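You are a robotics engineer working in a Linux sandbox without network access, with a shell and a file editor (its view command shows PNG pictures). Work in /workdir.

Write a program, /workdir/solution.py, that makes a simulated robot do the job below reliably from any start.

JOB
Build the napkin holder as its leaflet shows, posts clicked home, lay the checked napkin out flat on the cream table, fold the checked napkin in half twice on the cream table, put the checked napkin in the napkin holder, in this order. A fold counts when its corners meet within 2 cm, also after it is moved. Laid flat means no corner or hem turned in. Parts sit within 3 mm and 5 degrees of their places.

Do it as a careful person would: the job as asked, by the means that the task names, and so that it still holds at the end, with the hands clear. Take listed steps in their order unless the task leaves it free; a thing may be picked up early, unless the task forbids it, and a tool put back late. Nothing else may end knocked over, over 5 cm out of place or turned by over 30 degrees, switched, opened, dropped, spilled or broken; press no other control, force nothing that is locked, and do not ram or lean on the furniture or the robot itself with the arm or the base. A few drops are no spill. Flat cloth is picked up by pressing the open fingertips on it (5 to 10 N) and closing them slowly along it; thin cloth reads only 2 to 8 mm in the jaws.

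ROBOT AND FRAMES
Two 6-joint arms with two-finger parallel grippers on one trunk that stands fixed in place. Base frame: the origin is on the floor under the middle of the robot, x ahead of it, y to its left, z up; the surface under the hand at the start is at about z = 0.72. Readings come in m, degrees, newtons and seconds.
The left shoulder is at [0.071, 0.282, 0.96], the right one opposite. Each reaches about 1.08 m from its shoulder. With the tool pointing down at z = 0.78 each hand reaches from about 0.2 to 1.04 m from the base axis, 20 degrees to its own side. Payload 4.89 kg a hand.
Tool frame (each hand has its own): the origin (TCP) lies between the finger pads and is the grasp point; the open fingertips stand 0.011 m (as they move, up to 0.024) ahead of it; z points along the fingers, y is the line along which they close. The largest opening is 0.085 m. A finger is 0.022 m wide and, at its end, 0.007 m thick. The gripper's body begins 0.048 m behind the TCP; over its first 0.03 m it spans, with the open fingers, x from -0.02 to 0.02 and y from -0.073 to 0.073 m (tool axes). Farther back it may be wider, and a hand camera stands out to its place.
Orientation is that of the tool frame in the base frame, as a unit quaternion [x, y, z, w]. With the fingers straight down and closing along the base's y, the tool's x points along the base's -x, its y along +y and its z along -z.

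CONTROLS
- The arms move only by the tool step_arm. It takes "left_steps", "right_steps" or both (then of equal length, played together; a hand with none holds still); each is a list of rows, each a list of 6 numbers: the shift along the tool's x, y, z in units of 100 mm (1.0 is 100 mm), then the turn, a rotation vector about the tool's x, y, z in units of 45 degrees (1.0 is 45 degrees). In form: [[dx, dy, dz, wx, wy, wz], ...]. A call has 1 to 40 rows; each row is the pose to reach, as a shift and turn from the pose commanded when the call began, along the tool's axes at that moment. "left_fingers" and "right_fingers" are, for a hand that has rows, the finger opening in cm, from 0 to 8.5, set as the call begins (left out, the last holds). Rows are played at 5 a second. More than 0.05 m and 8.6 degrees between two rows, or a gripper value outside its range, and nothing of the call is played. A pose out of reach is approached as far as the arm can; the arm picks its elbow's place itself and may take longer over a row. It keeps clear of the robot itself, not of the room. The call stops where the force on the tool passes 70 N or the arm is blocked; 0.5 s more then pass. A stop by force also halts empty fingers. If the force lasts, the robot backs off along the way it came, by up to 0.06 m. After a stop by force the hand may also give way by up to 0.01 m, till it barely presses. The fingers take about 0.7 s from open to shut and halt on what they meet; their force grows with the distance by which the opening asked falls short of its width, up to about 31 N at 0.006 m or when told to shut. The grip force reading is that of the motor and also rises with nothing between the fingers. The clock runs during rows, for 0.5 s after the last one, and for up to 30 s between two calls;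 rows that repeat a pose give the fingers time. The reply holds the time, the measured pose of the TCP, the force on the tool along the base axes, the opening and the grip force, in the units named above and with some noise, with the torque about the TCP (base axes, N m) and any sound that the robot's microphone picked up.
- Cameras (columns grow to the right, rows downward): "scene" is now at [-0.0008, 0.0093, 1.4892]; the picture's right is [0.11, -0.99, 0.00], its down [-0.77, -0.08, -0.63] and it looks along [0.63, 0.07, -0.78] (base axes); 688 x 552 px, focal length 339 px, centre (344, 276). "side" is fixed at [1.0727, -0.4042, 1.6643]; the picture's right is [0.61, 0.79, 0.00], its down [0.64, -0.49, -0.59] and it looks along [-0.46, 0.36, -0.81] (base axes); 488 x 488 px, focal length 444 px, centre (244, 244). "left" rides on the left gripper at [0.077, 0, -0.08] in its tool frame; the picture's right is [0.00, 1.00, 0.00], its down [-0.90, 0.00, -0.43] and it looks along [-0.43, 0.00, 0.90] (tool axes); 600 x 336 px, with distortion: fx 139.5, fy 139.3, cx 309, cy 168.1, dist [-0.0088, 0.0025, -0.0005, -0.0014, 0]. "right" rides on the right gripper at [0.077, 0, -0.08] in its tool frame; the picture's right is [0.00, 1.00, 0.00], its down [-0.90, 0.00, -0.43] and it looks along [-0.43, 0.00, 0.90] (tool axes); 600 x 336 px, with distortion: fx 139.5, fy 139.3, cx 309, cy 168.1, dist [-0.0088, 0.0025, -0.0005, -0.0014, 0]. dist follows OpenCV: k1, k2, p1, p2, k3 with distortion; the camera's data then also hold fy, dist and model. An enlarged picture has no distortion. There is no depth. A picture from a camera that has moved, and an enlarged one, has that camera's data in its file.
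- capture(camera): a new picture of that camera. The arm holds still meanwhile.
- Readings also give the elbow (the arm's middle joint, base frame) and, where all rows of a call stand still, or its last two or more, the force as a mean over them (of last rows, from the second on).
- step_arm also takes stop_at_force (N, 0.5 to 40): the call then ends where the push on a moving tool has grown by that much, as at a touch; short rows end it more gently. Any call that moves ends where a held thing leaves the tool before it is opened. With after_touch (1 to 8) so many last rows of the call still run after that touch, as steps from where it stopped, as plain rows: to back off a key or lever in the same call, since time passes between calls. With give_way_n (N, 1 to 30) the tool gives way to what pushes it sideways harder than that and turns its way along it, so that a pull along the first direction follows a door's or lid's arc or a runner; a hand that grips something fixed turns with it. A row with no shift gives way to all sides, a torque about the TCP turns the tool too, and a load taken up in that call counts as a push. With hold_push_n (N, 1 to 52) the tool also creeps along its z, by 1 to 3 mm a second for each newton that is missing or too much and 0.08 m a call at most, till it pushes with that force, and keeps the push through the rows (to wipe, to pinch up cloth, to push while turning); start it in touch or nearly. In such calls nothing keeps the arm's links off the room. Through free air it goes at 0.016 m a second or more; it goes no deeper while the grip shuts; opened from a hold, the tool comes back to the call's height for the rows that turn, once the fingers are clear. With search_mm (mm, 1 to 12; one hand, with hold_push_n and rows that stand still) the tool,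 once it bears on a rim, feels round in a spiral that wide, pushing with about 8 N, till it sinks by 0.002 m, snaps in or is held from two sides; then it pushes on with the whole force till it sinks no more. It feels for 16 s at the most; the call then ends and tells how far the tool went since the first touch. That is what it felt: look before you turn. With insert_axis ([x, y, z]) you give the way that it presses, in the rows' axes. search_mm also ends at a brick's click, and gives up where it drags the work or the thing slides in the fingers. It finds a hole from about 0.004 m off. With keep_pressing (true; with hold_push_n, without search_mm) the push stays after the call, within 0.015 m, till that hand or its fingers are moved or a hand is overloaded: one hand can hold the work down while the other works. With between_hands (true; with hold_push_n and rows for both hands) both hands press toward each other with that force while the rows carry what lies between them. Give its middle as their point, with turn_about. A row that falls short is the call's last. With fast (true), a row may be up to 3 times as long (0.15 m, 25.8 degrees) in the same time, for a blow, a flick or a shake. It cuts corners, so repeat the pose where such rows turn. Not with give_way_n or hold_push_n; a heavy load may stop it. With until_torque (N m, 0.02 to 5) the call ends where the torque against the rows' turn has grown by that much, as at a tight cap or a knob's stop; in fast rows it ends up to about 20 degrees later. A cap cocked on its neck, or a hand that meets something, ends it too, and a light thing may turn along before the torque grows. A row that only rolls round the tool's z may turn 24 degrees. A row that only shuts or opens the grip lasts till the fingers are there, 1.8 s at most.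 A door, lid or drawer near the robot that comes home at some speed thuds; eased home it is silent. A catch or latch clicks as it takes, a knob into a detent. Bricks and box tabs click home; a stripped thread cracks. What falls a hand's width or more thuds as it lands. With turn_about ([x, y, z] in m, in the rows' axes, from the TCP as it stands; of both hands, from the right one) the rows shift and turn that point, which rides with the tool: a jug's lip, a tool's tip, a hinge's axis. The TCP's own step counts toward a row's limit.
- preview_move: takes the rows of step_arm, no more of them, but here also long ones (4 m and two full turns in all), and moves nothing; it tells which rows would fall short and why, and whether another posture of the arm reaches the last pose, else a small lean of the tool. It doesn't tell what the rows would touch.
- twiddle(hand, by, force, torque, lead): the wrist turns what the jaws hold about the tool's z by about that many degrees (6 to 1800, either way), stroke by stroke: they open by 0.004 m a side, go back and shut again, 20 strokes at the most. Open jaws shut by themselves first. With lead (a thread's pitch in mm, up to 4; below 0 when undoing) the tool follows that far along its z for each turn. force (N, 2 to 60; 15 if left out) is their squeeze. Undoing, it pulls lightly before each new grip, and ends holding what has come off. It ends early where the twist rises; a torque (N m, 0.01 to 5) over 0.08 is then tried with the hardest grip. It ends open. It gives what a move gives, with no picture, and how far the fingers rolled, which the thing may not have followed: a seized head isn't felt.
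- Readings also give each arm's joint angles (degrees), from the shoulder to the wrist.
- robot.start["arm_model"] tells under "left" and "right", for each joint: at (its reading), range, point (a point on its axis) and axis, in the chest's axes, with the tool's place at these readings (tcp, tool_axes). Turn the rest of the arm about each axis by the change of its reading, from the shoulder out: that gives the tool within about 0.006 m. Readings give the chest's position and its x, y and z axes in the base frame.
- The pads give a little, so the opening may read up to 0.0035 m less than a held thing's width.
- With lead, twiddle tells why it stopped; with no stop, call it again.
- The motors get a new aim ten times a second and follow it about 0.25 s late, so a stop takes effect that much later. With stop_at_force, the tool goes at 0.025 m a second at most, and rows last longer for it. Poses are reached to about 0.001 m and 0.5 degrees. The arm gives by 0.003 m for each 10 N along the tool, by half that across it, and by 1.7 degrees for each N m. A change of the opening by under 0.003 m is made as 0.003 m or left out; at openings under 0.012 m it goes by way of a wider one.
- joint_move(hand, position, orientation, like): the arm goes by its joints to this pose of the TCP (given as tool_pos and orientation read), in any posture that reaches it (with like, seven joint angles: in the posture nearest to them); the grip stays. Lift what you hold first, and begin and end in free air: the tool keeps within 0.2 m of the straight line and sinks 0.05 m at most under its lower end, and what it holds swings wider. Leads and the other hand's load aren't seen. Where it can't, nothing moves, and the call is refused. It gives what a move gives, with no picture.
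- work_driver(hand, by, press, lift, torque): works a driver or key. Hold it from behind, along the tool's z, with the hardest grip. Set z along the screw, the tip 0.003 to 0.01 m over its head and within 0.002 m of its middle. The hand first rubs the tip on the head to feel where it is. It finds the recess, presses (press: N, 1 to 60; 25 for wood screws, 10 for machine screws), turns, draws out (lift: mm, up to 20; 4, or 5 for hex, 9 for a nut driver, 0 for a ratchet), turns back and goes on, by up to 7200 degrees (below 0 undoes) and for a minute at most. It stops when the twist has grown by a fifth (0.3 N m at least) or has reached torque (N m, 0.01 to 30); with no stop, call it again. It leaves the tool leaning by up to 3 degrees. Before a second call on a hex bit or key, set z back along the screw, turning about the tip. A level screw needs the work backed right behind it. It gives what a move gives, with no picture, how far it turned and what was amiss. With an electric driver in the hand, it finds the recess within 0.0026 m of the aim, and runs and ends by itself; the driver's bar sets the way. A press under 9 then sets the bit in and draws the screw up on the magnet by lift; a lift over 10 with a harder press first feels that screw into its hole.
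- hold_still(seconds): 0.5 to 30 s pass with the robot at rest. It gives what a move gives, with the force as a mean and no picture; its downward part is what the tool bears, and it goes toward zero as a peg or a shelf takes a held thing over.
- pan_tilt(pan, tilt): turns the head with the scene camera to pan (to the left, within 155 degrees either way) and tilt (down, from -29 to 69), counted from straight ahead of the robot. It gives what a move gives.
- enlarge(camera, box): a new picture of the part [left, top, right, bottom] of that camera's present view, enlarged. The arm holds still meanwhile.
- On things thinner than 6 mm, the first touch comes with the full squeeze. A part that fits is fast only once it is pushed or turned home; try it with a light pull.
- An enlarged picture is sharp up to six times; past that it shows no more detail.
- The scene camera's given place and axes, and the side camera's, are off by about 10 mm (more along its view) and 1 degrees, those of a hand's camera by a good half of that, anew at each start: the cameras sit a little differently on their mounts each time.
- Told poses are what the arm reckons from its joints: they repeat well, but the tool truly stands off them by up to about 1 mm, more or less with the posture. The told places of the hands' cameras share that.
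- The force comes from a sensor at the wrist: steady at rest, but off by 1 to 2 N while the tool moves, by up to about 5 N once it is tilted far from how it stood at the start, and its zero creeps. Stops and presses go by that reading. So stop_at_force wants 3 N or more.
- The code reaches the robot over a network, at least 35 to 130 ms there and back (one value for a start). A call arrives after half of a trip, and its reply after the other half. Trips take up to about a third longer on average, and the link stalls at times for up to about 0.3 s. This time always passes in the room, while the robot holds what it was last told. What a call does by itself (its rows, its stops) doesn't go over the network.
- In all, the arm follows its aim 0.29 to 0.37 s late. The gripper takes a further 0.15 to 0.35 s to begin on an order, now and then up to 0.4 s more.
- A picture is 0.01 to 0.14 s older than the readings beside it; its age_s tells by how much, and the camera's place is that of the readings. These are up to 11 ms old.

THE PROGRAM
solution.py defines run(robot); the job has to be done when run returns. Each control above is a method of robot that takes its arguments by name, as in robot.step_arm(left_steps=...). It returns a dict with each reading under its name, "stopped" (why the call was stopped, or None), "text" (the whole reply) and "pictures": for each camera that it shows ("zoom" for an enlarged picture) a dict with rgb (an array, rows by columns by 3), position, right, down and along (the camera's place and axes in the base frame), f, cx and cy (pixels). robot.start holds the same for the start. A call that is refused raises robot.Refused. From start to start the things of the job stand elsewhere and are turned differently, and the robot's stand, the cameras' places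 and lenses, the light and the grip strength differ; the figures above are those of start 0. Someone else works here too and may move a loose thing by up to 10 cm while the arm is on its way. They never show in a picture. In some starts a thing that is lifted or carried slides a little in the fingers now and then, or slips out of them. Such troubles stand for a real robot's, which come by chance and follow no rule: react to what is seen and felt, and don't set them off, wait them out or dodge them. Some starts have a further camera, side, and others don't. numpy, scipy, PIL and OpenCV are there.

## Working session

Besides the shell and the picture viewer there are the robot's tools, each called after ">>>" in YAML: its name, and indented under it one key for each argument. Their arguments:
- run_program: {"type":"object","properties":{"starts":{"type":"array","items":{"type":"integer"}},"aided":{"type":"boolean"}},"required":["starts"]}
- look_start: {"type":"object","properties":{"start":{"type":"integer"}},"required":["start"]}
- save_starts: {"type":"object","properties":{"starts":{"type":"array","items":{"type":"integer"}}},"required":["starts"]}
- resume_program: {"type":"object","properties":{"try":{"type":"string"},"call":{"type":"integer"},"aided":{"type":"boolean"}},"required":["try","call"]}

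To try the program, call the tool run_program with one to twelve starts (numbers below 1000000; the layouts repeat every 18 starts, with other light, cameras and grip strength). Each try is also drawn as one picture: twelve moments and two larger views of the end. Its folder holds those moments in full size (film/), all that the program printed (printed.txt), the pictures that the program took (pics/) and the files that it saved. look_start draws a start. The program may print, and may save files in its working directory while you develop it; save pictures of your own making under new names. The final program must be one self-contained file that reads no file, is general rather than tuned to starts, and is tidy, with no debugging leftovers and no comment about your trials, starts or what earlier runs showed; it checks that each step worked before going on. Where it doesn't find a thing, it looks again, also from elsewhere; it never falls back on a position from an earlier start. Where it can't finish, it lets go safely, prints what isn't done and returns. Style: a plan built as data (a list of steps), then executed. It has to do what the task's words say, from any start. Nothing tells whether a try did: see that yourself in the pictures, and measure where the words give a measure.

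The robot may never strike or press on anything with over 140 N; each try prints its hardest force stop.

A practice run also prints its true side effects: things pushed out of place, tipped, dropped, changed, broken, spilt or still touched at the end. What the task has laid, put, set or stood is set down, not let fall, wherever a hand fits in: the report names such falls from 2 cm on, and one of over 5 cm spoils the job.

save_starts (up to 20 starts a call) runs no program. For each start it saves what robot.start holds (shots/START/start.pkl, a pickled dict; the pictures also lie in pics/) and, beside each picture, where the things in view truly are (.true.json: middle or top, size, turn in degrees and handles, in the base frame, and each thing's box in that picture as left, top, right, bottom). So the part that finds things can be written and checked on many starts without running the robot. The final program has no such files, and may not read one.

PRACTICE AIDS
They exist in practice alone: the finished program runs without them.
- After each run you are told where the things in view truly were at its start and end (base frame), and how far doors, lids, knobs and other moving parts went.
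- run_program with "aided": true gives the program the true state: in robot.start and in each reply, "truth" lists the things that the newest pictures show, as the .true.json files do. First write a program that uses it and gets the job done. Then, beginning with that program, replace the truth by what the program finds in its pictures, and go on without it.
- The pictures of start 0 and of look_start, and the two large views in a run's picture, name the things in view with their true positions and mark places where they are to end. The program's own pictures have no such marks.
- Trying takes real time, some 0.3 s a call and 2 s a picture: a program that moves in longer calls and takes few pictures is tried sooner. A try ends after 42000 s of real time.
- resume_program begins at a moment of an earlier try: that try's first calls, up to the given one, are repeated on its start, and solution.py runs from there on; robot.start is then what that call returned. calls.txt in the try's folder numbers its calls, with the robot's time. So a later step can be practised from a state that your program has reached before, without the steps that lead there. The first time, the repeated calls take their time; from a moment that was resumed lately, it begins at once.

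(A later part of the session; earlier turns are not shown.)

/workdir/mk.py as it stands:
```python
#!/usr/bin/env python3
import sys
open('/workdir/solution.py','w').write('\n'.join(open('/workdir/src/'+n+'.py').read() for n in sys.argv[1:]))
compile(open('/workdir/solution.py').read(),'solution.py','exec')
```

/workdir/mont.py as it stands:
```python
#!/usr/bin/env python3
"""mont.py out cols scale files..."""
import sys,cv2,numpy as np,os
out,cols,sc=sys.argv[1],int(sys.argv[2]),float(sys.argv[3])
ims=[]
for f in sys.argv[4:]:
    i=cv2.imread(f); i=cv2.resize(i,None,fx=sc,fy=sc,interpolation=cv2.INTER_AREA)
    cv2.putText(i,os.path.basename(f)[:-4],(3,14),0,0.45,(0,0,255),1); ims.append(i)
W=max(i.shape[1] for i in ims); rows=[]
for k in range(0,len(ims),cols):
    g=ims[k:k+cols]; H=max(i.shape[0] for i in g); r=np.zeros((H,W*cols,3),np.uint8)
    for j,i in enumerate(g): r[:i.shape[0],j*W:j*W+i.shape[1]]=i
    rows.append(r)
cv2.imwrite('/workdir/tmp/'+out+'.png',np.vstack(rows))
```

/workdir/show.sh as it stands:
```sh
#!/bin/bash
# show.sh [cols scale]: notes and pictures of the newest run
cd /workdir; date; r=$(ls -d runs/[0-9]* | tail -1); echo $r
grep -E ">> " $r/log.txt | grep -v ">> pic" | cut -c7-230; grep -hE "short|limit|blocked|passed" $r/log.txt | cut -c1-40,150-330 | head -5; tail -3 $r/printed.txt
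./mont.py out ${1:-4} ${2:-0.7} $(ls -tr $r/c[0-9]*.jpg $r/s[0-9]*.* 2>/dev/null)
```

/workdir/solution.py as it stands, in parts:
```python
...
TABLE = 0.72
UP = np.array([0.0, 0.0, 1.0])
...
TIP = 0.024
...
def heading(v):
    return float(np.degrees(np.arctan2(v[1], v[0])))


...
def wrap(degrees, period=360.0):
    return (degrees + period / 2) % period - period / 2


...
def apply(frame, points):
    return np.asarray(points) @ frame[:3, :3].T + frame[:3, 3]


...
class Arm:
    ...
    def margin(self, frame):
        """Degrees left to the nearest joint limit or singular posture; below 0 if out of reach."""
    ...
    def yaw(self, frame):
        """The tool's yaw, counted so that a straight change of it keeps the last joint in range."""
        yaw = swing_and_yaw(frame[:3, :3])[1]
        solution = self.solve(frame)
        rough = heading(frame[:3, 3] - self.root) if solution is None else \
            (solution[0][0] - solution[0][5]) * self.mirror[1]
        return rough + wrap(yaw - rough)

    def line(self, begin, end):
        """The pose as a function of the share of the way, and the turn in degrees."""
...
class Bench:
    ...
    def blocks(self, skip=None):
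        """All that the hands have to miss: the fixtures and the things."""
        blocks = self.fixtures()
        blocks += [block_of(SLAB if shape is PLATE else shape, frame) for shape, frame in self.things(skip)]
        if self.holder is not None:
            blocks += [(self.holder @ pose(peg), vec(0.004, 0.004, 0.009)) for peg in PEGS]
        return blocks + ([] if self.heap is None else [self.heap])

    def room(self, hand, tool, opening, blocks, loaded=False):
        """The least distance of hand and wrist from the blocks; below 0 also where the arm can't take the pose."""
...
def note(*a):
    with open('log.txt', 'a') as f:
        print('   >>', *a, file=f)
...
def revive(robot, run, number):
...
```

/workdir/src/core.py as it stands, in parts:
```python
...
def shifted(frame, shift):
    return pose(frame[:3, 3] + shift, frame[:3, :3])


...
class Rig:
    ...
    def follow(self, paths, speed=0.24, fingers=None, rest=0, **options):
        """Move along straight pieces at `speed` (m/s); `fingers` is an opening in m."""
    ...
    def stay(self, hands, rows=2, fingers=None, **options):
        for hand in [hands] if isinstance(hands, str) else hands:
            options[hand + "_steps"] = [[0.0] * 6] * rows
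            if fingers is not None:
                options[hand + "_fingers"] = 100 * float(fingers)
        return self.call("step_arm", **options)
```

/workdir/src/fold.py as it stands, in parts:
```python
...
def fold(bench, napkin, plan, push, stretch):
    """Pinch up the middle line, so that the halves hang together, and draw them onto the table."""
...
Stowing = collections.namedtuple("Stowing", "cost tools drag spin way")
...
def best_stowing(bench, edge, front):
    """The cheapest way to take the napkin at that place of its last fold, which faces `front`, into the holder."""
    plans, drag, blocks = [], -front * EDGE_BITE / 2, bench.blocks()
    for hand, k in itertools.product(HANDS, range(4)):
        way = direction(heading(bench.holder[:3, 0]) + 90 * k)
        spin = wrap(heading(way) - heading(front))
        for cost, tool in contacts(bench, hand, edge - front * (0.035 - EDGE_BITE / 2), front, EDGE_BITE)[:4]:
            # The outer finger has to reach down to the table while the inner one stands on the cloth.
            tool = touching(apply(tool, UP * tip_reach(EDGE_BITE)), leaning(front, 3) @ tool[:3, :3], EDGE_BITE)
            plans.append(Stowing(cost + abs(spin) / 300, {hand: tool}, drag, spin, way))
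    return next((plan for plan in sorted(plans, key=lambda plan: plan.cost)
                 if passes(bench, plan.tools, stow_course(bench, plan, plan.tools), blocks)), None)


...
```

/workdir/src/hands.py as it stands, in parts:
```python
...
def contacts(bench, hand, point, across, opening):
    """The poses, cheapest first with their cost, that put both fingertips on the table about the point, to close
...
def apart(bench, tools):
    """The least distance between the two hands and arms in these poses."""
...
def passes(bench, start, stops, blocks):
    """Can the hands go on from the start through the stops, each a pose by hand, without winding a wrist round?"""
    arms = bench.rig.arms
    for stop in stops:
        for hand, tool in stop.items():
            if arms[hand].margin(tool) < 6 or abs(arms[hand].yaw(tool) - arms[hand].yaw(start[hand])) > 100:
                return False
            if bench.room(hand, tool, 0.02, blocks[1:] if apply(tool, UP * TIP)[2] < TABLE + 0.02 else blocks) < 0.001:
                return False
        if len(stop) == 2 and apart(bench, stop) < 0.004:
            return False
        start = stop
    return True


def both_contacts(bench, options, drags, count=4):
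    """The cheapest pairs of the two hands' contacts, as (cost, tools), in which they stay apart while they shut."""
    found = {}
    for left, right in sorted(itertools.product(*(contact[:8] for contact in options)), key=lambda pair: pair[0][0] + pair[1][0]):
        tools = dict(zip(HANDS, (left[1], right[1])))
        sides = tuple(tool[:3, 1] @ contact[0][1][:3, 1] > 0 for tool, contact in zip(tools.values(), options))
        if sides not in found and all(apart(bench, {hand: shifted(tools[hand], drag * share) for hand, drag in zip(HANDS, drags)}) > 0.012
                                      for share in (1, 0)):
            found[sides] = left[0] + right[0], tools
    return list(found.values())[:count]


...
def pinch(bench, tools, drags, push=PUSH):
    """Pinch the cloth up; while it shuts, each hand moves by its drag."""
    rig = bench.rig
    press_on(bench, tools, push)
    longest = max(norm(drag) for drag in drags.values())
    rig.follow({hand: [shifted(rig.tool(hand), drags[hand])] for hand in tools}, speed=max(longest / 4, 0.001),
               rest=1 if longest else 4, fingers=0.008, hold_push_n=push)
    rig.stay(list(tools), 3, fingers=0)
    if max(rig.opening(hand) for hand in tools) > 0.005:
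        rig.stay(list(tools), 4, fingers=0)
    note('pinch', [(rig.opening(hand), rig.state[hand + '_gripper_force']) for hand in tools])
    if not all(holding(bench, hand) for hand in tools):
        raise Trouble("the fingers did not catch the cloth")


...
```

```bash
cd /workdir && sed -i 's/contact\[:8\] for contact in options/contact[:14] for contact in options/' src/hands.py && (N=7 timeout 560 python3 mock.py 0 1 2 3 4 5 6 7 > tmp/m1.txt 2>&1 & N=7 timeout 560 python3 mock.py 8 9 10 11 13 14 15 16 > tmp/m2.txt 2>&1; wait); cat tmp/m1.txt tmp/m2.txt | cut -c1-330 | grep -v "hem spin"
```

```text
0 (0.67, 0.046) ok spot [0.62 0.05] holder [ 0.64 -0.38] t 266 cpu 16 0 [] 
      fold [('l', [0.49, 0.041], 2, 0), ('r', [0.761, 0.051], 2, 0)]
      plan 0.47 spin -2 way 90 lean 35 [0.625 0.046]
      fold [('l', [0.625, 0.11], -90, 0), ('r', [0.625, -0.012], 90, 8)]
      plan 0.59 spin 0 way 0 lean 35 [0.625 0.046]
      stow [('r', [0.693, 0.046], 90, 3)]
      plan 0.13 spin 0 way 0
1 (0.79, 0.045) ok spot [0.73 0.03] holder [ 0.67 -0.4 ] t 268 cpu 17 0 [] 
      fold [('l', [0.866, 0.035], 2, 0), ('r', [0.595, 0.025], 2, 0)]
      plan 0.47 spin -2 way 90 lean 35 [0.73 0.03]
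      fold [('l', [0.73, 0.096], -90, 0), ('r', [0.73, -0.027], 90, 8)]
      plan 0.59 spin 0 way 0 lean 35 [0.73 0.03]
      stow [('r', [0.8, 0.03], 90, 3)]
      plan 0.13 spin 0 way 0
2 (0.84, 0.045) ok spot [0.78 0.03] holder [ 0.72 -0.4 ] t 279 cpu 19 0 [] 
      fold [('l', [0.775, 0.166], -88, 0), ('r', [0.785, -0.105], -88, 0)]
      plan 1.11 spin -2 way 0 lean 35 [0.78 0.03]
      fold [('l', [0.846, 0.03], 0, 0), ('r', [0.715, 0.03], 0, 28)]
      plan 1.06 spin 0 way 90 lean 35 [0.74 0.03]
      stow [('r', [0.74, 0.1], 0, 3)]
      plan 0.0 spin 0 way 90
3 (0.69, 0.045) ok spot [0.64 0.05] holder [ 0.66 -0.38] t 267 cpu 15 0 [] 
      fold [('l', [0.51, 0.04], 2, 0), ('r', [0.781, 0.05], 2, 0)]
      plan 0.47 spin -2 way 90 lean 35 [0.645 0.045]
      fold [('l', [0.645, 0.111], -90, 0), ('r', [0.645, -0.013], 90, 8)]
      plan 0.59 spin 0 way 0 lean 35 [0.645 0.045]
      stow [('r', [0.713, 0.045], 90, 3)]
      plan 0.13 spin 0 way 0
4 (0.59, -0.355) ok spot [0.64 0.05] holder [ 0.58 -0.38] t 260 cpu 17 0 [] 
      fold [('l', [0.811, 0.055], 2, 0), ('r', [0.54, 0.045], 2, 0)]
      plan 0.47 spin -2 way -90 lean 35 [0.635 0.05 ]
      fold [('l', [0.635, 0.116], -90, 0), ('r', [0.635, -0.007], 90, 8)]
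      plan 0.59 spin 0 way 180 lean 35 [0.635 0.05 ]
      stow [('r', [0.565, 0.05], -90, 3)]
      plan 0.13 spin 0 way 180
5 (0.74, -0.005) ok spot [0.7  0.03] holder [ 0.71 -0.4 ] t 266 cpu 15 0 [] 
      fold [('l', [0.831, 0.03], 2, 0), ('r', [0.56, 0.02], 2, 0)]
      plan 0.47 spin -2 way 90 lean 35 [0.695 0.025]
      fold [('l', [0.696, 0.092], -90, 0), ('r', [0.696, -0.033], 90, 8)]
      plan 0.59 spin 0 way 0 lean 35 [0.695 0.025]
      stow [('r', [0.763, 0.025], 90, 3)]
      plan 0.13 spin 0 way 0
6 (0.64, -0.105) ok spot [0.6 0. ] holder [ 0.61 -0.43] t 255 cpu 14 0 [] 
      fold [('l', [0.46, -0.005], 2, 0), ('r', [0.731, 0.005], 2, 0)]
      plan 0.47 spin -2 way 90 lean 35 [0.595 0.   ]
      fold [('l', [0.596, 0.066], -90, 0), ('r', [0.596, -0.057], 90, 8)]
      plan 0.59 spin 0 way 0 lean 35 [0.595 0.   ]
      stow [('r', [0.665, -0.0], 90, 3)]
      plan 0.13 spin 0 way 0
7 (0.44, -0.105) ok spot [0.57 0.19] holder [ 0.41 -0.24] t 260 cpu 16 4 [('spread_out', 'left', [0.39, 0.29, 1.13], -90), ('after spread_out', 'right', 'room', [0.69, 0.01, 0.93], -0.001)] 
      fold [('l', [0.719, 0.2], 2, 8), ('r', [0.44, 0.19], 2, 0)]
      plan 0.67 spin -2 way 90 lean 35 [0.575 0.195]
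      fold [('l', [0.576, 0.261], -90, 0), ('r', [0.576, 0.137], 90, 8)]
      plan 0.67 spin 0 way 180 lean 35 [0.535 0.195]
      stow [('r', [0.465, 0.195], -90, 3)]
      plan 0.13 spin 0 way 180
8 (0.69, -0.055) ok spot [0.64 0.05] holder [ 0.66 -0.38] t 267 cpu 16 0 [] 
      fold [('l', [0.51, 0.045], 2, 0), ('r', [0.781, 0.055], 2, 0)]
      plan 0.47 spin -2 way 90 lean 35 [0.645 0.05 ]
      fold [('l', [0.645, 0.116], -90, 0), ('r', [0.645, -0.006], 90, 8)]
      plan 0.59 spin 0 way 0 lean 35 [0.645 0.05 ]
      stow [('r', [0.713, 0.05], 90, 3)]
      plan 0.13 spin 0 way 0
9 (0.49, 0.145) ok spot [0.46 0.06] holder [ 0.46 -0.31] t 261 cpu 14 0 [] 
      fold [('l', [0.326, 0.05], 3, 0), ('r', [0.597, 0.06], 3, 0)]
      plan 0.47 spin -2 way 90 lean 35 [0.46  0.055]
      fold [('l', [0.46, 0.122], -90, 0), ('r', [0.46, -0.003], 90, 8)]
      plan 0.59 spin 0 way 0 lean 35 [0.46  0.055]
      stow [('r', [0.528, 0.055], -90, 3)]
      plan 0.13 spin 0 way 0
10 (0.84, -0.305) ok spot [0.78 0.01] holder [ 0.72 -0.42] t 280 cpu 20 0 [] 
      fold [('l', [0.775, 0.146], -88, 0), ('r', [0.785, -0.125], -88, 0)]
      plan 1.11 spin -2 way 0 lean 35 [0.78 0.01]
      fold [('l', [0.846, 0.01], 0, 0), ('r', [0.714, 0.01], 0, 28)]
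      plan 1.06 spin 0 way 90 lean 35 [0.74 0.01]
      stow [('r', [0.74, 0.08], 0, 3)]
      plan 0.0 spin 0 way 90
11 (0.84, -0.205) ok spot [0.78 0.02] holder [ 0.72 -0.41] t 276 cpu 22 0 [] 
      fold [('l', [0.775, 0.156], -88, 0), ('r', [0.785, -0.115], -88, 0)]
      plan 1.11 spin -2 way 0 lean 35 [0.78 0.02]
      fold [('l', [0.844, 0.02], 0, 0), ('r', [0.714, 0.02], 0, 28)]
      plan 1.06 spin 0 way 90 lean 35 [0.74 0.02]
      stow [('r', [0.74, 0.088], 0, 3)]
      plan 0.0 spin 0 way 90
13 (0.89, 0.045) ok spot [0.83 0.03] holder [ 0.77 -0.4 ] t 286 cpu 16 0 [] 
      fold [('l', [0.825, 0.166], -88, 0), ('r', [0.835, -0.105], -88, 0)]
      plan 1.19 spin -2 way 180 lean 35 [0.79 0.03]
      fold [('l', [0.856, 0.03], 0, 0), ('r', [0.724, 0.03], 0, 28)]
      plan 1.14 spin 0 way 90 lean 35 [0.75 0.03]
      stow [('r', [0.75, 0.098], 0, 3)]
      plan 0.0 spin 0 way 90
14 (0.59, -0.455) ok spot [ 0.64 -0.05] holder [ 0.58 -0.48] t 263 cpu 18 1 [('after spread_out', 'left', 'room', [0.69, 0.29, 0.93], -0.004)] 
      fold [('l', [0.54, -0.055], 2, 0), ('r', [0.811, -0.045], 2, 0)]
      plan 0.47 spin -2 way -90 lean 35 [ 0.635 -0.05 ]
      fold [('l', [0.636, 0.016], -90, 0), ('r', [0.636, -0.106], 90, 8)]
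      plan 0.59 spin 0 way 180 lean 35 [ 0.635 -0.05 ]
      stow [('r', [0.565, -0.05], -90, 3)]
      plan 0.13 spin 0 way 180
15 (0.84, -0.055) ok spot [0.78 0.02] holder [ 0.72 -0.41] t 277 cpu 16 0 [] 
      fold [('l', [0.775, 0.156], -88, 0), ('r', [0.785, -0.115], -88, 0)]
      plan 1.11 spin -2 way 0 lean 35 [0.78 0.02]
      fold [('l', [0.846, 0.021], 0, 0), ('r', [0.714, 0.021], 0, 28)]
      plan 1.06 spin 0 way 90 lean 35 [0.74 0.02]
      stow [('r', [0.74, 0.09], 0, 3)]
      plan 0.0 spin 0 way 90
16 (0.54, -0.005) ok spot [0.51 0.01] holder [ 0.51 -0.42] t 239 cpu 13 0 [] 
      fold [('l', [0.376, 0.005], 3, 0), ('r', [0.647, 0.015], 3, 0)]
      plan 0.47 spin -2 way 90 lean 35 [0.51 0.01]
      fold [('l', [0.511, 0.077], -90, 0), ('r', [0.511, -0.048], 90, 8)]
      plan 0.59 spin 0 way 0 lean 35 [0.51 0.01]
      stow [('r', [0.578, 0.01], -90, 3)]
      plan 0.13 spin 0 way 0
```

```bash
cd /workdir && python3 - <<'EOF'
p='/workdir/src/hands.py'; s=open(p).read()
old=s[s.index("    arms = bench.rig.arms\n    for stop in stops:"):s.index("def both_contacts")]
new='''    arms, legs = bench.rig.arms, []
    for stop in stops:
        for hand, tool in stop.items():
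            if arms[hand].margin(tool) < 6 or abs(arms[hand].yaw(tool) - arms[hand].yaw(start[hand])) > 100:
                return False
            if bench.room(hand, tool, 0.02, blocks[1:] if apply(tool, UP * TIP)[2] < TABLE + 0.02 else blocks) < 0.001:
                return False
            legs.append((hand, start[hand], tool))
        if len(stop) == 2 and apart(bench, stop) < 0.004:
            return False
        start = stop
    return all(bench.room(hand, arms[hand].line(begin, end)[0](0.5), 0.02, blocks[1:]) > 0 for hand, begin, end in legs)


'''
s=s.replace(old,new); open(p,'w').write(s)
p='/workdir/src/fold.py'; s=open(p).read()
s=s.replace("""        spin = wrap(heading(way) - heading(front))
        for cost, tool in contacts(bench, hand, edge""","""        # Other things may lie close behind the holder and to its right.
        spin, crowded = wrap(heading(way) - heading(front)), max(0, way[1], -way[0])
        for cost, tool in contacts(bench, hand, edge""").replace("Stowing(cost + abs(spin) / 300,","Stowing(cost + abs(spin) / 400 + crowded,")
open(p,'w').write(s)
EOF
cat > src/e29.py <<'EOF'
def run(robot):
    bench = revive(robot, '032_start28', 74)
    for step in (fold_once, fold_again, put_away):
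        try:
            step(bench)
        except Trouble as t:
            note('TROUBLE', t)
            if 'meet' not in str(t): return
EOF
./mk.py core eye fit find outline bench build hands room flat fold dev rs e29 && python3 -c "import ast;ast.parse(open('solution.py').read())" && N=7 timeout 200 python3 mock.py 7 10 | cut -c1-300
```

```text
7 (0.44, -0.105) ok spot [0.57 0.19] holder [ 0.41 -0.24] t 259 cpu 16 4 [('spread_out', 'left', [0.39, 0.29, 1.13], -90), ('after spread_out', 'right', 'room', [0.69, 0.01, 0.93], -0.001)] 
      plan -2.47 [1.0, 1.0] hem spin -2 way 0 tilt 45 run 0.17 [0.575 0.195]
      fold [('l', [0.719, 0.2], 2, 8), ('r', [0.44, 0.19], 2, 0)]
      plan 0.67 spin -2 way 90 lean 35 [0.575 0.195]
      fold [('l', [0.576, 0.261], -90, 0), ('r', [0.576, 0.137], 90, 8)]
      plan 0.9 spin 0 way 180 lean 35 [0.535 0.195]
      stow [('l', [0.465, 0.195], -90, 3)]
      plan 0.35 spin 90 way -90
10 (0.84, -0.305) ok spot [0.78 0.01] holder [ 0.72 -0.42] t 276 cpu 17 0 [] 
      plan -2.89 [1.0, 1.0] hem spin -2 way 0 tilt 70 run 0.24 [0.78 0.01]
      fold [('l', [0.775, 0.146], -88, 0), ('r', [0.785, -0.125], -88, 0)]
      plan 1.11 spin -2 way 0 lean 35 [0.78 0.01]
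      fold [('l', [0.846, 0.01], 0, 0), ('r', [0.714, 0.01], 0, 28)]
      plan 1.12 spin 0 way -90 lean 35 [0.74 0.07]
      stow [('r', [0.74, 0.0], 0, 3)]
      plan 0.0 spin 0 way -90
```

>>> resume_program:
  try: "032_start28"
  call: 514
  aided: true

```text
start 28: the program ran to its end; ended at 1195 s after 39 calls; force stops 0; side effects: nh napkin is still touched; picture: runs/056_start28/film.png
truly, at the start (base frame, m): oak slat middle [0.68, -0.293, 0.736], turned -88.0 degrees; oak slat middle [0.626, -0.261, 0.736], turned -96.0 degrees; oak slat middle [0.819, -0.468, 0.736], turned -6.0 degrees; oak slat middle [0.829, -0.65, 0.736], turned -43.0 degrees; grooved post middle [0.691, -0.556, 0.735], turned -12.0 degrees; grooved post middle [0.809, -0.534, 0.735], turned -86.0 degrees; grooved post middle [0.64, -0.457, 0.735], turned 176.0 degrees; grooved post middle [0.655, -0.703, 0.735], turned 157.0 degrees; checked napkin middle [0.83, 0.104, 0.741], its own corners [[0.788, 0.104, 0.735], [0.884, 0.021, 0.722], [0.775, 0.104, 0.765], [0.743, 0.212, 0.721]], 16% lying open; cream table top [0.935, -0.62, 0.72], turned -90.0 degrees; napkin holder top [0.84, -0.305, 0.732], turned -90.0 degrees
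truly, at the end (base frame, m): oak slat middle [0.839, -0.499, 0.76], turned 1.0 degrees; oak slat middle [0.837, -0.278, 0.76], turned 1.0 degrees; oak slat middle [0.948, -0.386, 0.76], turned -89.0 degrees; oak slat middle [0.729, -0.389, 0.76], turned -89.0 degrees; grooved post middle [0.73, -0.5, 0.756], turned -89.0 degrees; grooved post middle [0.95, -0.497, 0.756], turned -179.0 degrees; grooved post middle [0.948, -0.277, 0.756], turned -179.0 degrees; grooved post middle [0.728, -0.28, 0.756], turned 90.0 degrees; checked napkin middle [0.784, 0.018, 0.831], its own corners [[0.723, 0.019, 0.738], [0.715, 0.044, 0.76], [0.709, 0.021, 0.751], [0.717, 0.018, 0.751]], 7% lying open; cream table top [0.935, -0.62, 0.72], turned -90.0 degrees; napkin holder top [0.839, -0.388, 0.732], turned -89.0 degrees; napkin holder middle [0.839, -0.388, 0.73], turned -89.0 degrees
```

```bash
cd /workdir && ./show.sh 5 0.7; tail -5 runs/056_start28/log.txt | cut -c1-400
```

```text
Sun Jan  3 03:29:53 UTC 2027
runs/056_start28
cloth 1 #3 a=1.008 box=0.338x0.335 gap=0.006 open=0.97 top=0.738  d=[323, 326, 329, 329, 469, 456] z=[9, 18, 1, 1]
fold [('l', [0.796, 0.127], -87, 0), ('r', [0.805, -0.144], -87, 0)]
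plan 1.21 spin -2 way 0 lean 35 [0.7699 0.0147]
unmoved 0 49
pinch [(0.0019, 27.9), (0.0019, 27.6)]
shut o 0.0019 [[933, 164, 8], [664, 147, 18], [670, -181, 1], [940, -168, 2]] d [270, 328, 270, 332, 434, 419] tool []
shut o 0.0019 [[933, 164, 8], [664, 147, 18], [670, -181, 1], [940, -168, 2]] d [270, 328, 270, 332, 434, 419] tool []
span 0.271 0.278
hang o 0.0024 [[820, 160, 51], [771, 150, 50], [819, -170, 40], [821, -168, 44]] d [50, 324, 5, 328, 330, 322] tool []
down o 0.0019 [[716, 191, 1], [701, 177, 18], [693, -150, 1], [695, -143, 1]] d [27, 328, 7, 335, 342, 321] tool []
cloth 2 #24 a=0.502 box=0.337x0.166 open=0.48 top=0.746  d=[27, 328, 7, 335, 342, 321] z=[1, 18, 1, 1]
fold [('l', [0.838, 0.016], -1, 0), ('r', [0.708, 0.018], -1, 28)]
plan 1.13 spin 1 way -90 lean 35 [0.7299 0.0747]
unmoved 0 86
pinch [(0.0067, 4.8), (0.0056, 4.4)]
shut o 0.0067 [[728, 167, 1], [713, 151, 19], [696, -118, 1], [699, -109, 1]] d [28, 270, 9, 278, 287, 261] tool []
shut o 0.0056 [[728, 167, 1], [713, 151, 19], [696, -118, 1], [699, -109, 1]] d [28, 270, 9, 278, 287, 261] tool []
TROUBLE the hands did not get there: None
   >> shut o 0.0067 [[728, 167, 1], [713, 151, 19], [696, -118, 1], [699, -109, 1]] d [28, 270, 9, 278, 287, 261] tool []
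#36 t=1192.0 real=291 enlarge {'camera': 'right', 'box': [195, 90, 425, 280]} 
   >> shut o 0.0056 [[728, 167, 1], [713, 151, 19], [696, -118, 1], [699, -109, 1]] d [28, 270, 9, 278, 287, 261] tool []
#37 t=1194.6 real=307 step_arm {'left_steps': 8, 'right_steps': 8} | l [0.8392, 0.0157, 0.9157] F[-0.3, 1.3, -0.4] o=0.0024 g=27.6 | r [0.7138, 0.0197, 0.9159] F[0.4, 0.9, -0.5] o=0.0029 g=27.5 
   >> TROUBLE the hands did not get there: None
```

View /workdir/tmp/out.png

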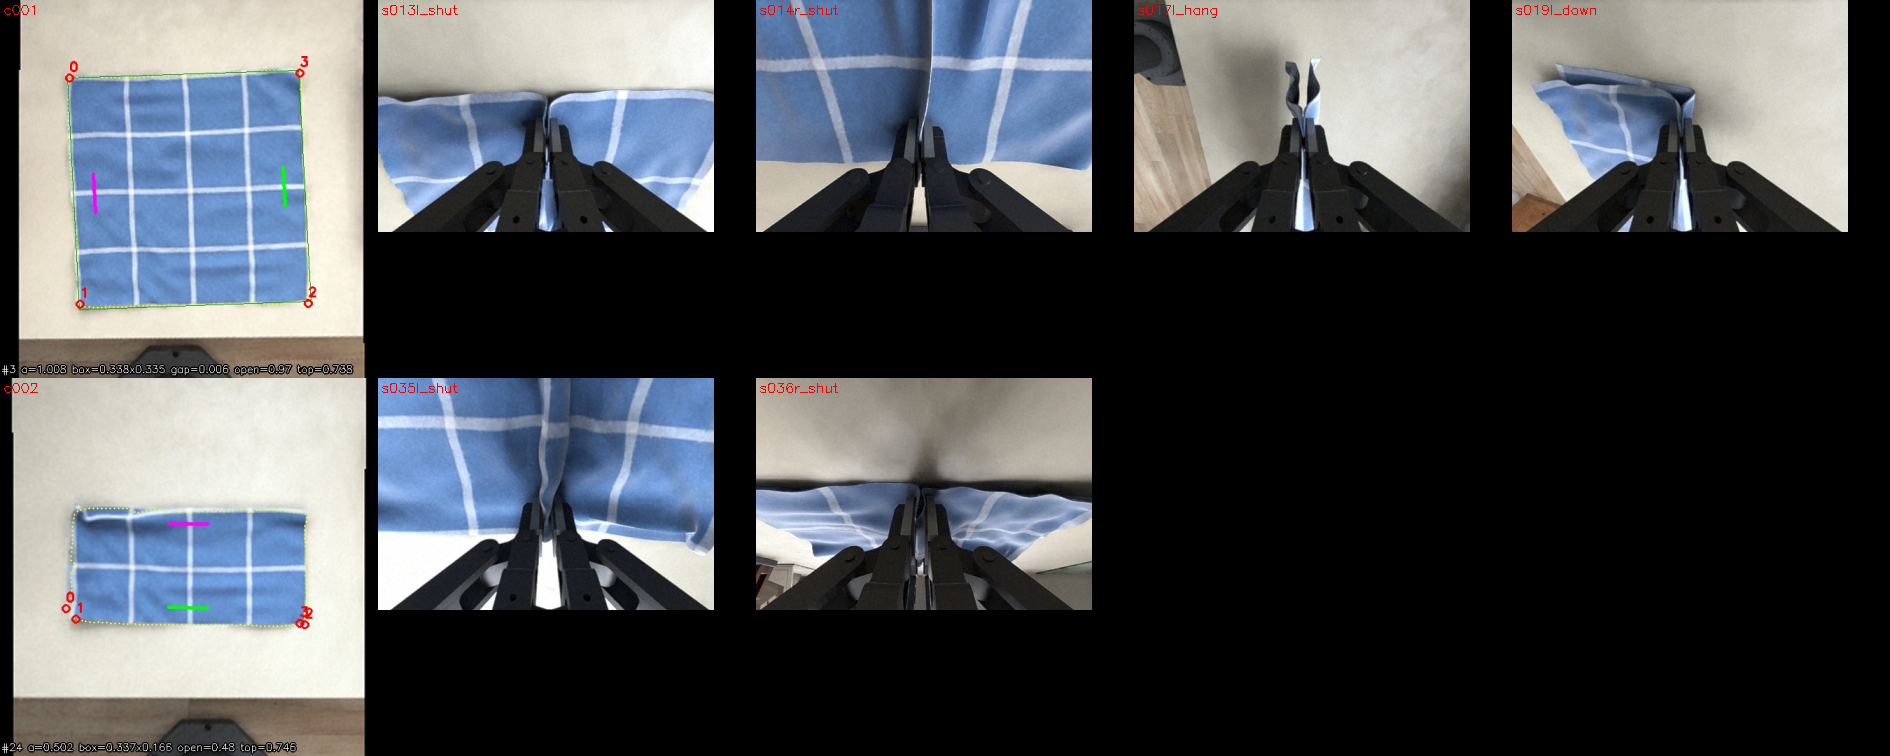

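```bash
cd /workdir && grep -E "^#(7|8|9|10|11|12|15|16|18|20|29|30|31|32|33|34|37) " runs/056_start28/log.txt | cut -c1-420
```

```text
#7 t=1125.7 real=28 enlarge {'camera': 'left', 'box': [201, 136, 425, 272]} 
#8 t=1128.2 real=30 step_arm {'left_steps': 4, 'right_steps': 4} | l [0.796, 0.126, 0.7642] F[-0.1, 0.8, 0.5] o=0.0605 g=0.0 | r [0.8054, -0.1436, 0.7638] F[0.2, 0.6, 0.1] o=0.0605 g=0.1 
#9 t=1130.0 real=34 step_arm {'stop_at_force': 6, 'left_steps': 5, 'right_steps': 5} | l [0.7955, 0.1268, 0.7405] F[0.0, 0.9, 0.5] o=0.0605 g=0.1 | r [0.8052, -0.1448, 0.7405] F[0.4, 0.7, -0.1] o=0.0605 g=0.1 
#10 t=1131.5 real=42 step_arm {'hold_push_n': 6, 'left_steps': 4, 'right_steps': 4} | l [0.7959, 0.1268, 0.7396] F[-1.3, 1.1, 6.1] o=0.0608 g=1.4 | r [0.8059, -0.1443, 0.7398] F[-1.1, 0.5, 6.0] o=0.0608 g=1.9 
#11 t=1138.0 real=90 step_arm {'hold_push_n': 6, 'left_steps': 5, 'left_fingers': 0.8, 'right_steps': 5, 'right_fingers': 0.8} | l [0.7963, 0.1267, 0.745] F[-1.2, 1.5, 8.0] o=0.008 g=0.0 | r [0.806, -0.1441, 0.7452] F[0.0, 0.7, 5.8] o=0.0061 g=0.0 
#12 t=1140.4 real=108 step_arm {'left_steps': 3, 'left_fingers': 0.0, 'right_steps': 3, 'right_fingers': 0.0} | l [0.7963, 0.1267, 0.7449] F[-1.5, 1.4, 8.3] o=0.0019 g=27.9 | r [0.8056, -0.1442, 0.745] F[-0.2, -0.2, 5.9] o=0.0019 g=27.6 
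#15 t=1142.9 real=123 step_arm {'left_steps': 8, 'right_steps': 8} | l [0.7956, 0.1264, 0.9201] F[-0.8, 0.5, 0.2] o=0.0024 g=27.9 | r [0.8064, -0.1449, 0.921] F[0.3, 0.7, -0.1] o=0.0019 g=27.9 
#16 t=1144.1 real=130 step_arm {'stop_at_force': 3, 'left_steps': 2, 'right_steps': 2} | l [0.7955, 0.1299, 0.9204] F[-0.6, -1.2, -0.2] o=0.0024 g=27.6 | r [0.8064, -0.1482, 0.9201] F[0.3, 2.5, -0.1] o=0.0019 g=28.2 stopped in row 2 (left hand): the force on the tool changed by as much as was asked; the commanded pose now lies on the row's line, as far along as the tool got
#18 t=1150.5 real=167 step_arm {'left_steps': 28, 'right_steps': 28} | l [0.8391, 0.1537, 0.7549] F[-0.6, 0.5, 0.5] o=0.0019 g=27.6 | r [0.8387, -0.1236, 0.755] F[0.4, -0.1, -0.4] o=0.0019 g=28.1 
#20 t=1152.6 real=177 step_arm {'left_steps': 4, 'left_fingers': 2.1999999999999997, 'right_steps': 4, 'right_fingers': 2.1999999999999997} | l [0.8393, 0.1539, 0.7544] F[-0.3, 1.0, 0.3] o=0.0224 g=0.1 | r [0.8386, -0.1237, 0.7547] F[0.3, -0.3, -0.4] o=0.0221 g=0.0 
#29 t=1177.5 real=202 step_arm {'left_steps': 4, 'right_steps': 4} | l [0.8378, 0.0159, 0.764] F[-0.5, 0.7, 0.7] o=0.06 g=0.2 | r [0.7083, 0.0184, 0.7679] F[0.8, 0.8, -0.2] o=0.06 g=0.0 
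#30 t=1179.3 real=207 step_arm {'stop_at_force': 6, 'left_steps': 5, 'right_steps': 5} | l [0.8369, 0.0161, 0.741] F[-0.5, 1.3, 1.3] o=0.06 g=0.1 | r [0.708, 0.0176, 0.7437] F[0.6, 1.0, -0.1] o=0.06 g=0.1 
#31 t=1180.8 real=213 step_arm {'hold_push_n': 14, 'left_steps': 4, 'right_steps': 4} | l [0.8384, 0.0154, 0.7395] F[-3.3, 1.7, 12.9] o=0.0616 g=3.1 | r [0.7127, 0.0187, 0.7423] F[-1.1, 1.1, 11.9] o=0.0611 g=2.9 
#32 t=1184.3 real=234 step_arm {'hold_push_n': 14, 'left_steps': 5, 'left_fingers': 0.8, 'right_steps': 5, 'right_fingers': 0.8} | l [0.8392, 0.0152, 0.7453] F[0.3, 1.3, 14.3] o=0.0067 g=5.1 | r [0.7131, 0.0192, 0.7471] F[1.1, 2.7, 16.3] o=0.0056 g=5.2 
#33 t=1190.5 real=278 step_arm {'left_steps': 3, 'left_fingers': 0.0, 'right_steps': 3, 'right_fingers': 0.0} | l [0.8392, 0.0152, 0.7453] F[0.1, 1.8, 14.1] o=0.0067 g=5.0 | r [0.7131, 0.0192, 0.7471] F[1.2, 2.8, 16.4] o=0.0056 g=5.1 
#34 t=1192.0 real=289 step_arm {'left_steps': 4, 'left_fingers': 0.0, 'right_steps': 4, 'right_fingers': 0.0} | l [0.8392, 0.0152, 0.7453] F[0.0, 1.4, 14.1] o=0.0067 g=4.8 | r [0.7131, 0.0192, 0.7471] F[1.4, 2.8, 16.4] o=0.0056 g=4.4 
#37 t=1194.6 real=307 step_arm {'left_steps': 8, 'right_steps': 8} | l [0.8392, 0.0157, 0.9157] F[-0.3, 1.3, -0.4] o=0.0024 g=27.6 | r [0.7138, 0.0197, 0.9159] F[0.4, 0.9, -0.5] o=0.0029 g=27.5 
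```

```bash
cd /workdir && python3 - <<'EOF'
p='/workdir/src/hands.py'; s=open(p).read()
old=s[s.index("    rig.stay(list(tools), 3, fingers=0)\n    if max("):s.index("    note('pinch'")]
new='''    # The fingers shut tight only once they no longer bear hard on the table.
    rig.follow({hand: [shifted(rig.tool(hand), UP * 0.0005 * (push - 2))] for hand in tools}, rest=4, fingers=0)
'''
s=s.replace(old,new); open(p,'w').write(s)
EOF
./mk.py core eye fit find outline bench build hands room flat fold dev rs e29
```

```text
(no output)
```

>>> resume_program:
  try: "032_start28"
  call: 514
  aided: true

```text
start 28: the program ran to its end; ended at 1218 s after 51 calls; force stops 0; side effects: none; picture: runs/057_start28/film.png
truly, at the start (base frame, m): oak slat middle [0.68, -0.293, 0.736], turned -88.0 degrees; oak slat middle [0.626, -0.261, 0.736], turned -96.0 degrees; oak slat middle [0.819, -0.468, 0.736], turned -6.0 degrees; oak slat middle [0.829, -0.65, 0.736], turned -43.0 degrees; grooved post middle [0.691, -0.556, 0.735], turned -12.0 degrees; grooved post middle [0.809, -0.534, 0.735], turned -86.0 degrees; grooved post middle [0.64, -0.457, 0.735], turned 176.0 degrees; grooved post middle [0.655, -0.703, 0.735], turned 157.0 degrees; checked napkin middle [0.83, 0.104, 0.741], its own corners [[0.788, 0.104, 0.735], [0.884, 0.021, 0.722], [0.775, 0.104, 0.765], [0.743, 0.212, 0.721]], 16% lying open; cream table top [0.935, -0.62, 0.72], turned -90.0 degrees; napkin holder top [0.84, -0.305, 0.732], turned -90.0 degrees
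truly, at the end (base frame, m): oak slat middle [0.839, -0.499, 0.76], turned 1.0 degrees; oak slat middle [0.837, -0.278, 0.76], turned 1.0 degrees; oak slat middle [0.948, -0.386, 0.76], turned -89.0 degrees; oak slat middle [0.729, -0.389, 0.76], turned -89.0 degrees; grooved post middle [0.73, -0.5, 0.756], turned -89.0 degrees; grooved post middle [0.95, -0.497, 0.756], turned -179.0 degrees; grooved post middle [0.948, -0.277, 0.756], turned -179.0 degrees; grooved post middle [0.728, -0.28, 0.756], turned 90.0 degrees; checked napkin middle [0.734, 0.071, 0.726], its own corners [[0.686, 0.167, 0.727], [0.665, 0.149, 0.743], [0.651, 0.147, 0.723], [0.666, 0.16, 0.721]], 26% lying open; cream table top [0.935, -0.62, 0.72], turned -90.0 degrees; napkin holder top [0.839, -0.388, 0.732], turned -89.0 degrees; napkin holder middle [0.839, -0.388, 0.73], turned -89.0 degrees; napkin holder leaflet middle [1.095, -0.474, 0.853], turned -93.0 degrees
```

```bash
cd /workdir && ./show.sh 5 0.7
```

```text
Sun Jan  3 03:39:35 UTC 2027
runs/057_start28
cloth 1 #3 a=1.010 box=0.338x0.336 gap=0.006 open=0.97 top=0.738  d=[323, 326, 329, 329, 469, 456] z=[9, 18, 1, 1]
fold [('l', [0.795, 0.127], -87, 0), ('r', [0.807, -0.144], -87, 0)]
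plan 1.3 spin -2 way 0 lean 35 [0.7699 0.0147]
unmoved 0 48
pinch [(0.0024, 20.0), (0.0019, 21.0)]
shut o 0.0024 [[929, 165, 6], [664, 147, 18], [669, -181, 1], [940, -168, 1]] d [266, 328, 271, 333, 433, 419] tool []
shut o 0.0019 [[929, 165, 6], [664, 147, 18], [669, -181, 1], [940, -168, 1]] d [266, 328, 271, 333, 433, 419] tool []
span 0.27 0.277
hang o 0.0024 [[811, 165, 63], [780, 153, 53], [828, -167, 44], [828, -163, 46]] d [35, 324, 4, 329, 333, 320] tool []
down o 0.0024 [[720, 193, 1], [700, 176, 20], [694, -150, 14], [705, -140, 12]] d [32, 326, 15, 334, 344, 316] tool []
cloth 2 #24 a=0.489 box=0.336x0.166 open=0.48 top=0.748  d=[31, 325, 15, 333, 343, 315] z=[1, 19, 13, 12]
fold [('l', [0.838, 0.015], 0, 0), ('r', [0.71, 0.015], 0, 28)]
plan 1.13 spin 0 way -90 lean 35 [0.7299 0.0747]
unmoved 0 84
pinch [(0.0024, 28.1), (0.0051, 5.4)]
shut o 0.0024 [[721, 166, 1], [706, 148, 19], [697, -122, 1], [697, -113, 1]] d [30, 271, 9, 280, 289, 262] tool []
shut o 0.0051 [[721, 166, 1], [706, 148, 19], [697, -122, 1], [697, -113, 1]] d [30, 271, 9, 280, 289, 262] tool []
hang o 0.0024 [[755, 12, 30], [721, 39, 45], [704, 20, 39], [717, 23, 31]] d [46, 26, 16, 40, 52, 22] tool []
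down o 0.0024 [[686, 167, 8], [665, 148, 23], [651, 147, 3], [666, 160, 1]] d [32, 24, 20, 22, 41, 25] tool []
cloth 3 #44 a=0.256 box=0.178x0.169 open=0.26 top=0.75  d=[32, 24, 20, 22, 41, 25] z=[7, 23, 3, 1]
TROUBLE the quarters do not meet
cloth 4 #46 a=0.257 box=0.178x0.169 open=0.26 top=0.75  d=[32, 24, 20, 22, 41, 25] z=[7, 23, 3, 1]
holder [-0.5554  0.0972] 1.0 0.93
TROUBLE the napkin no longer lies folded within reach
```

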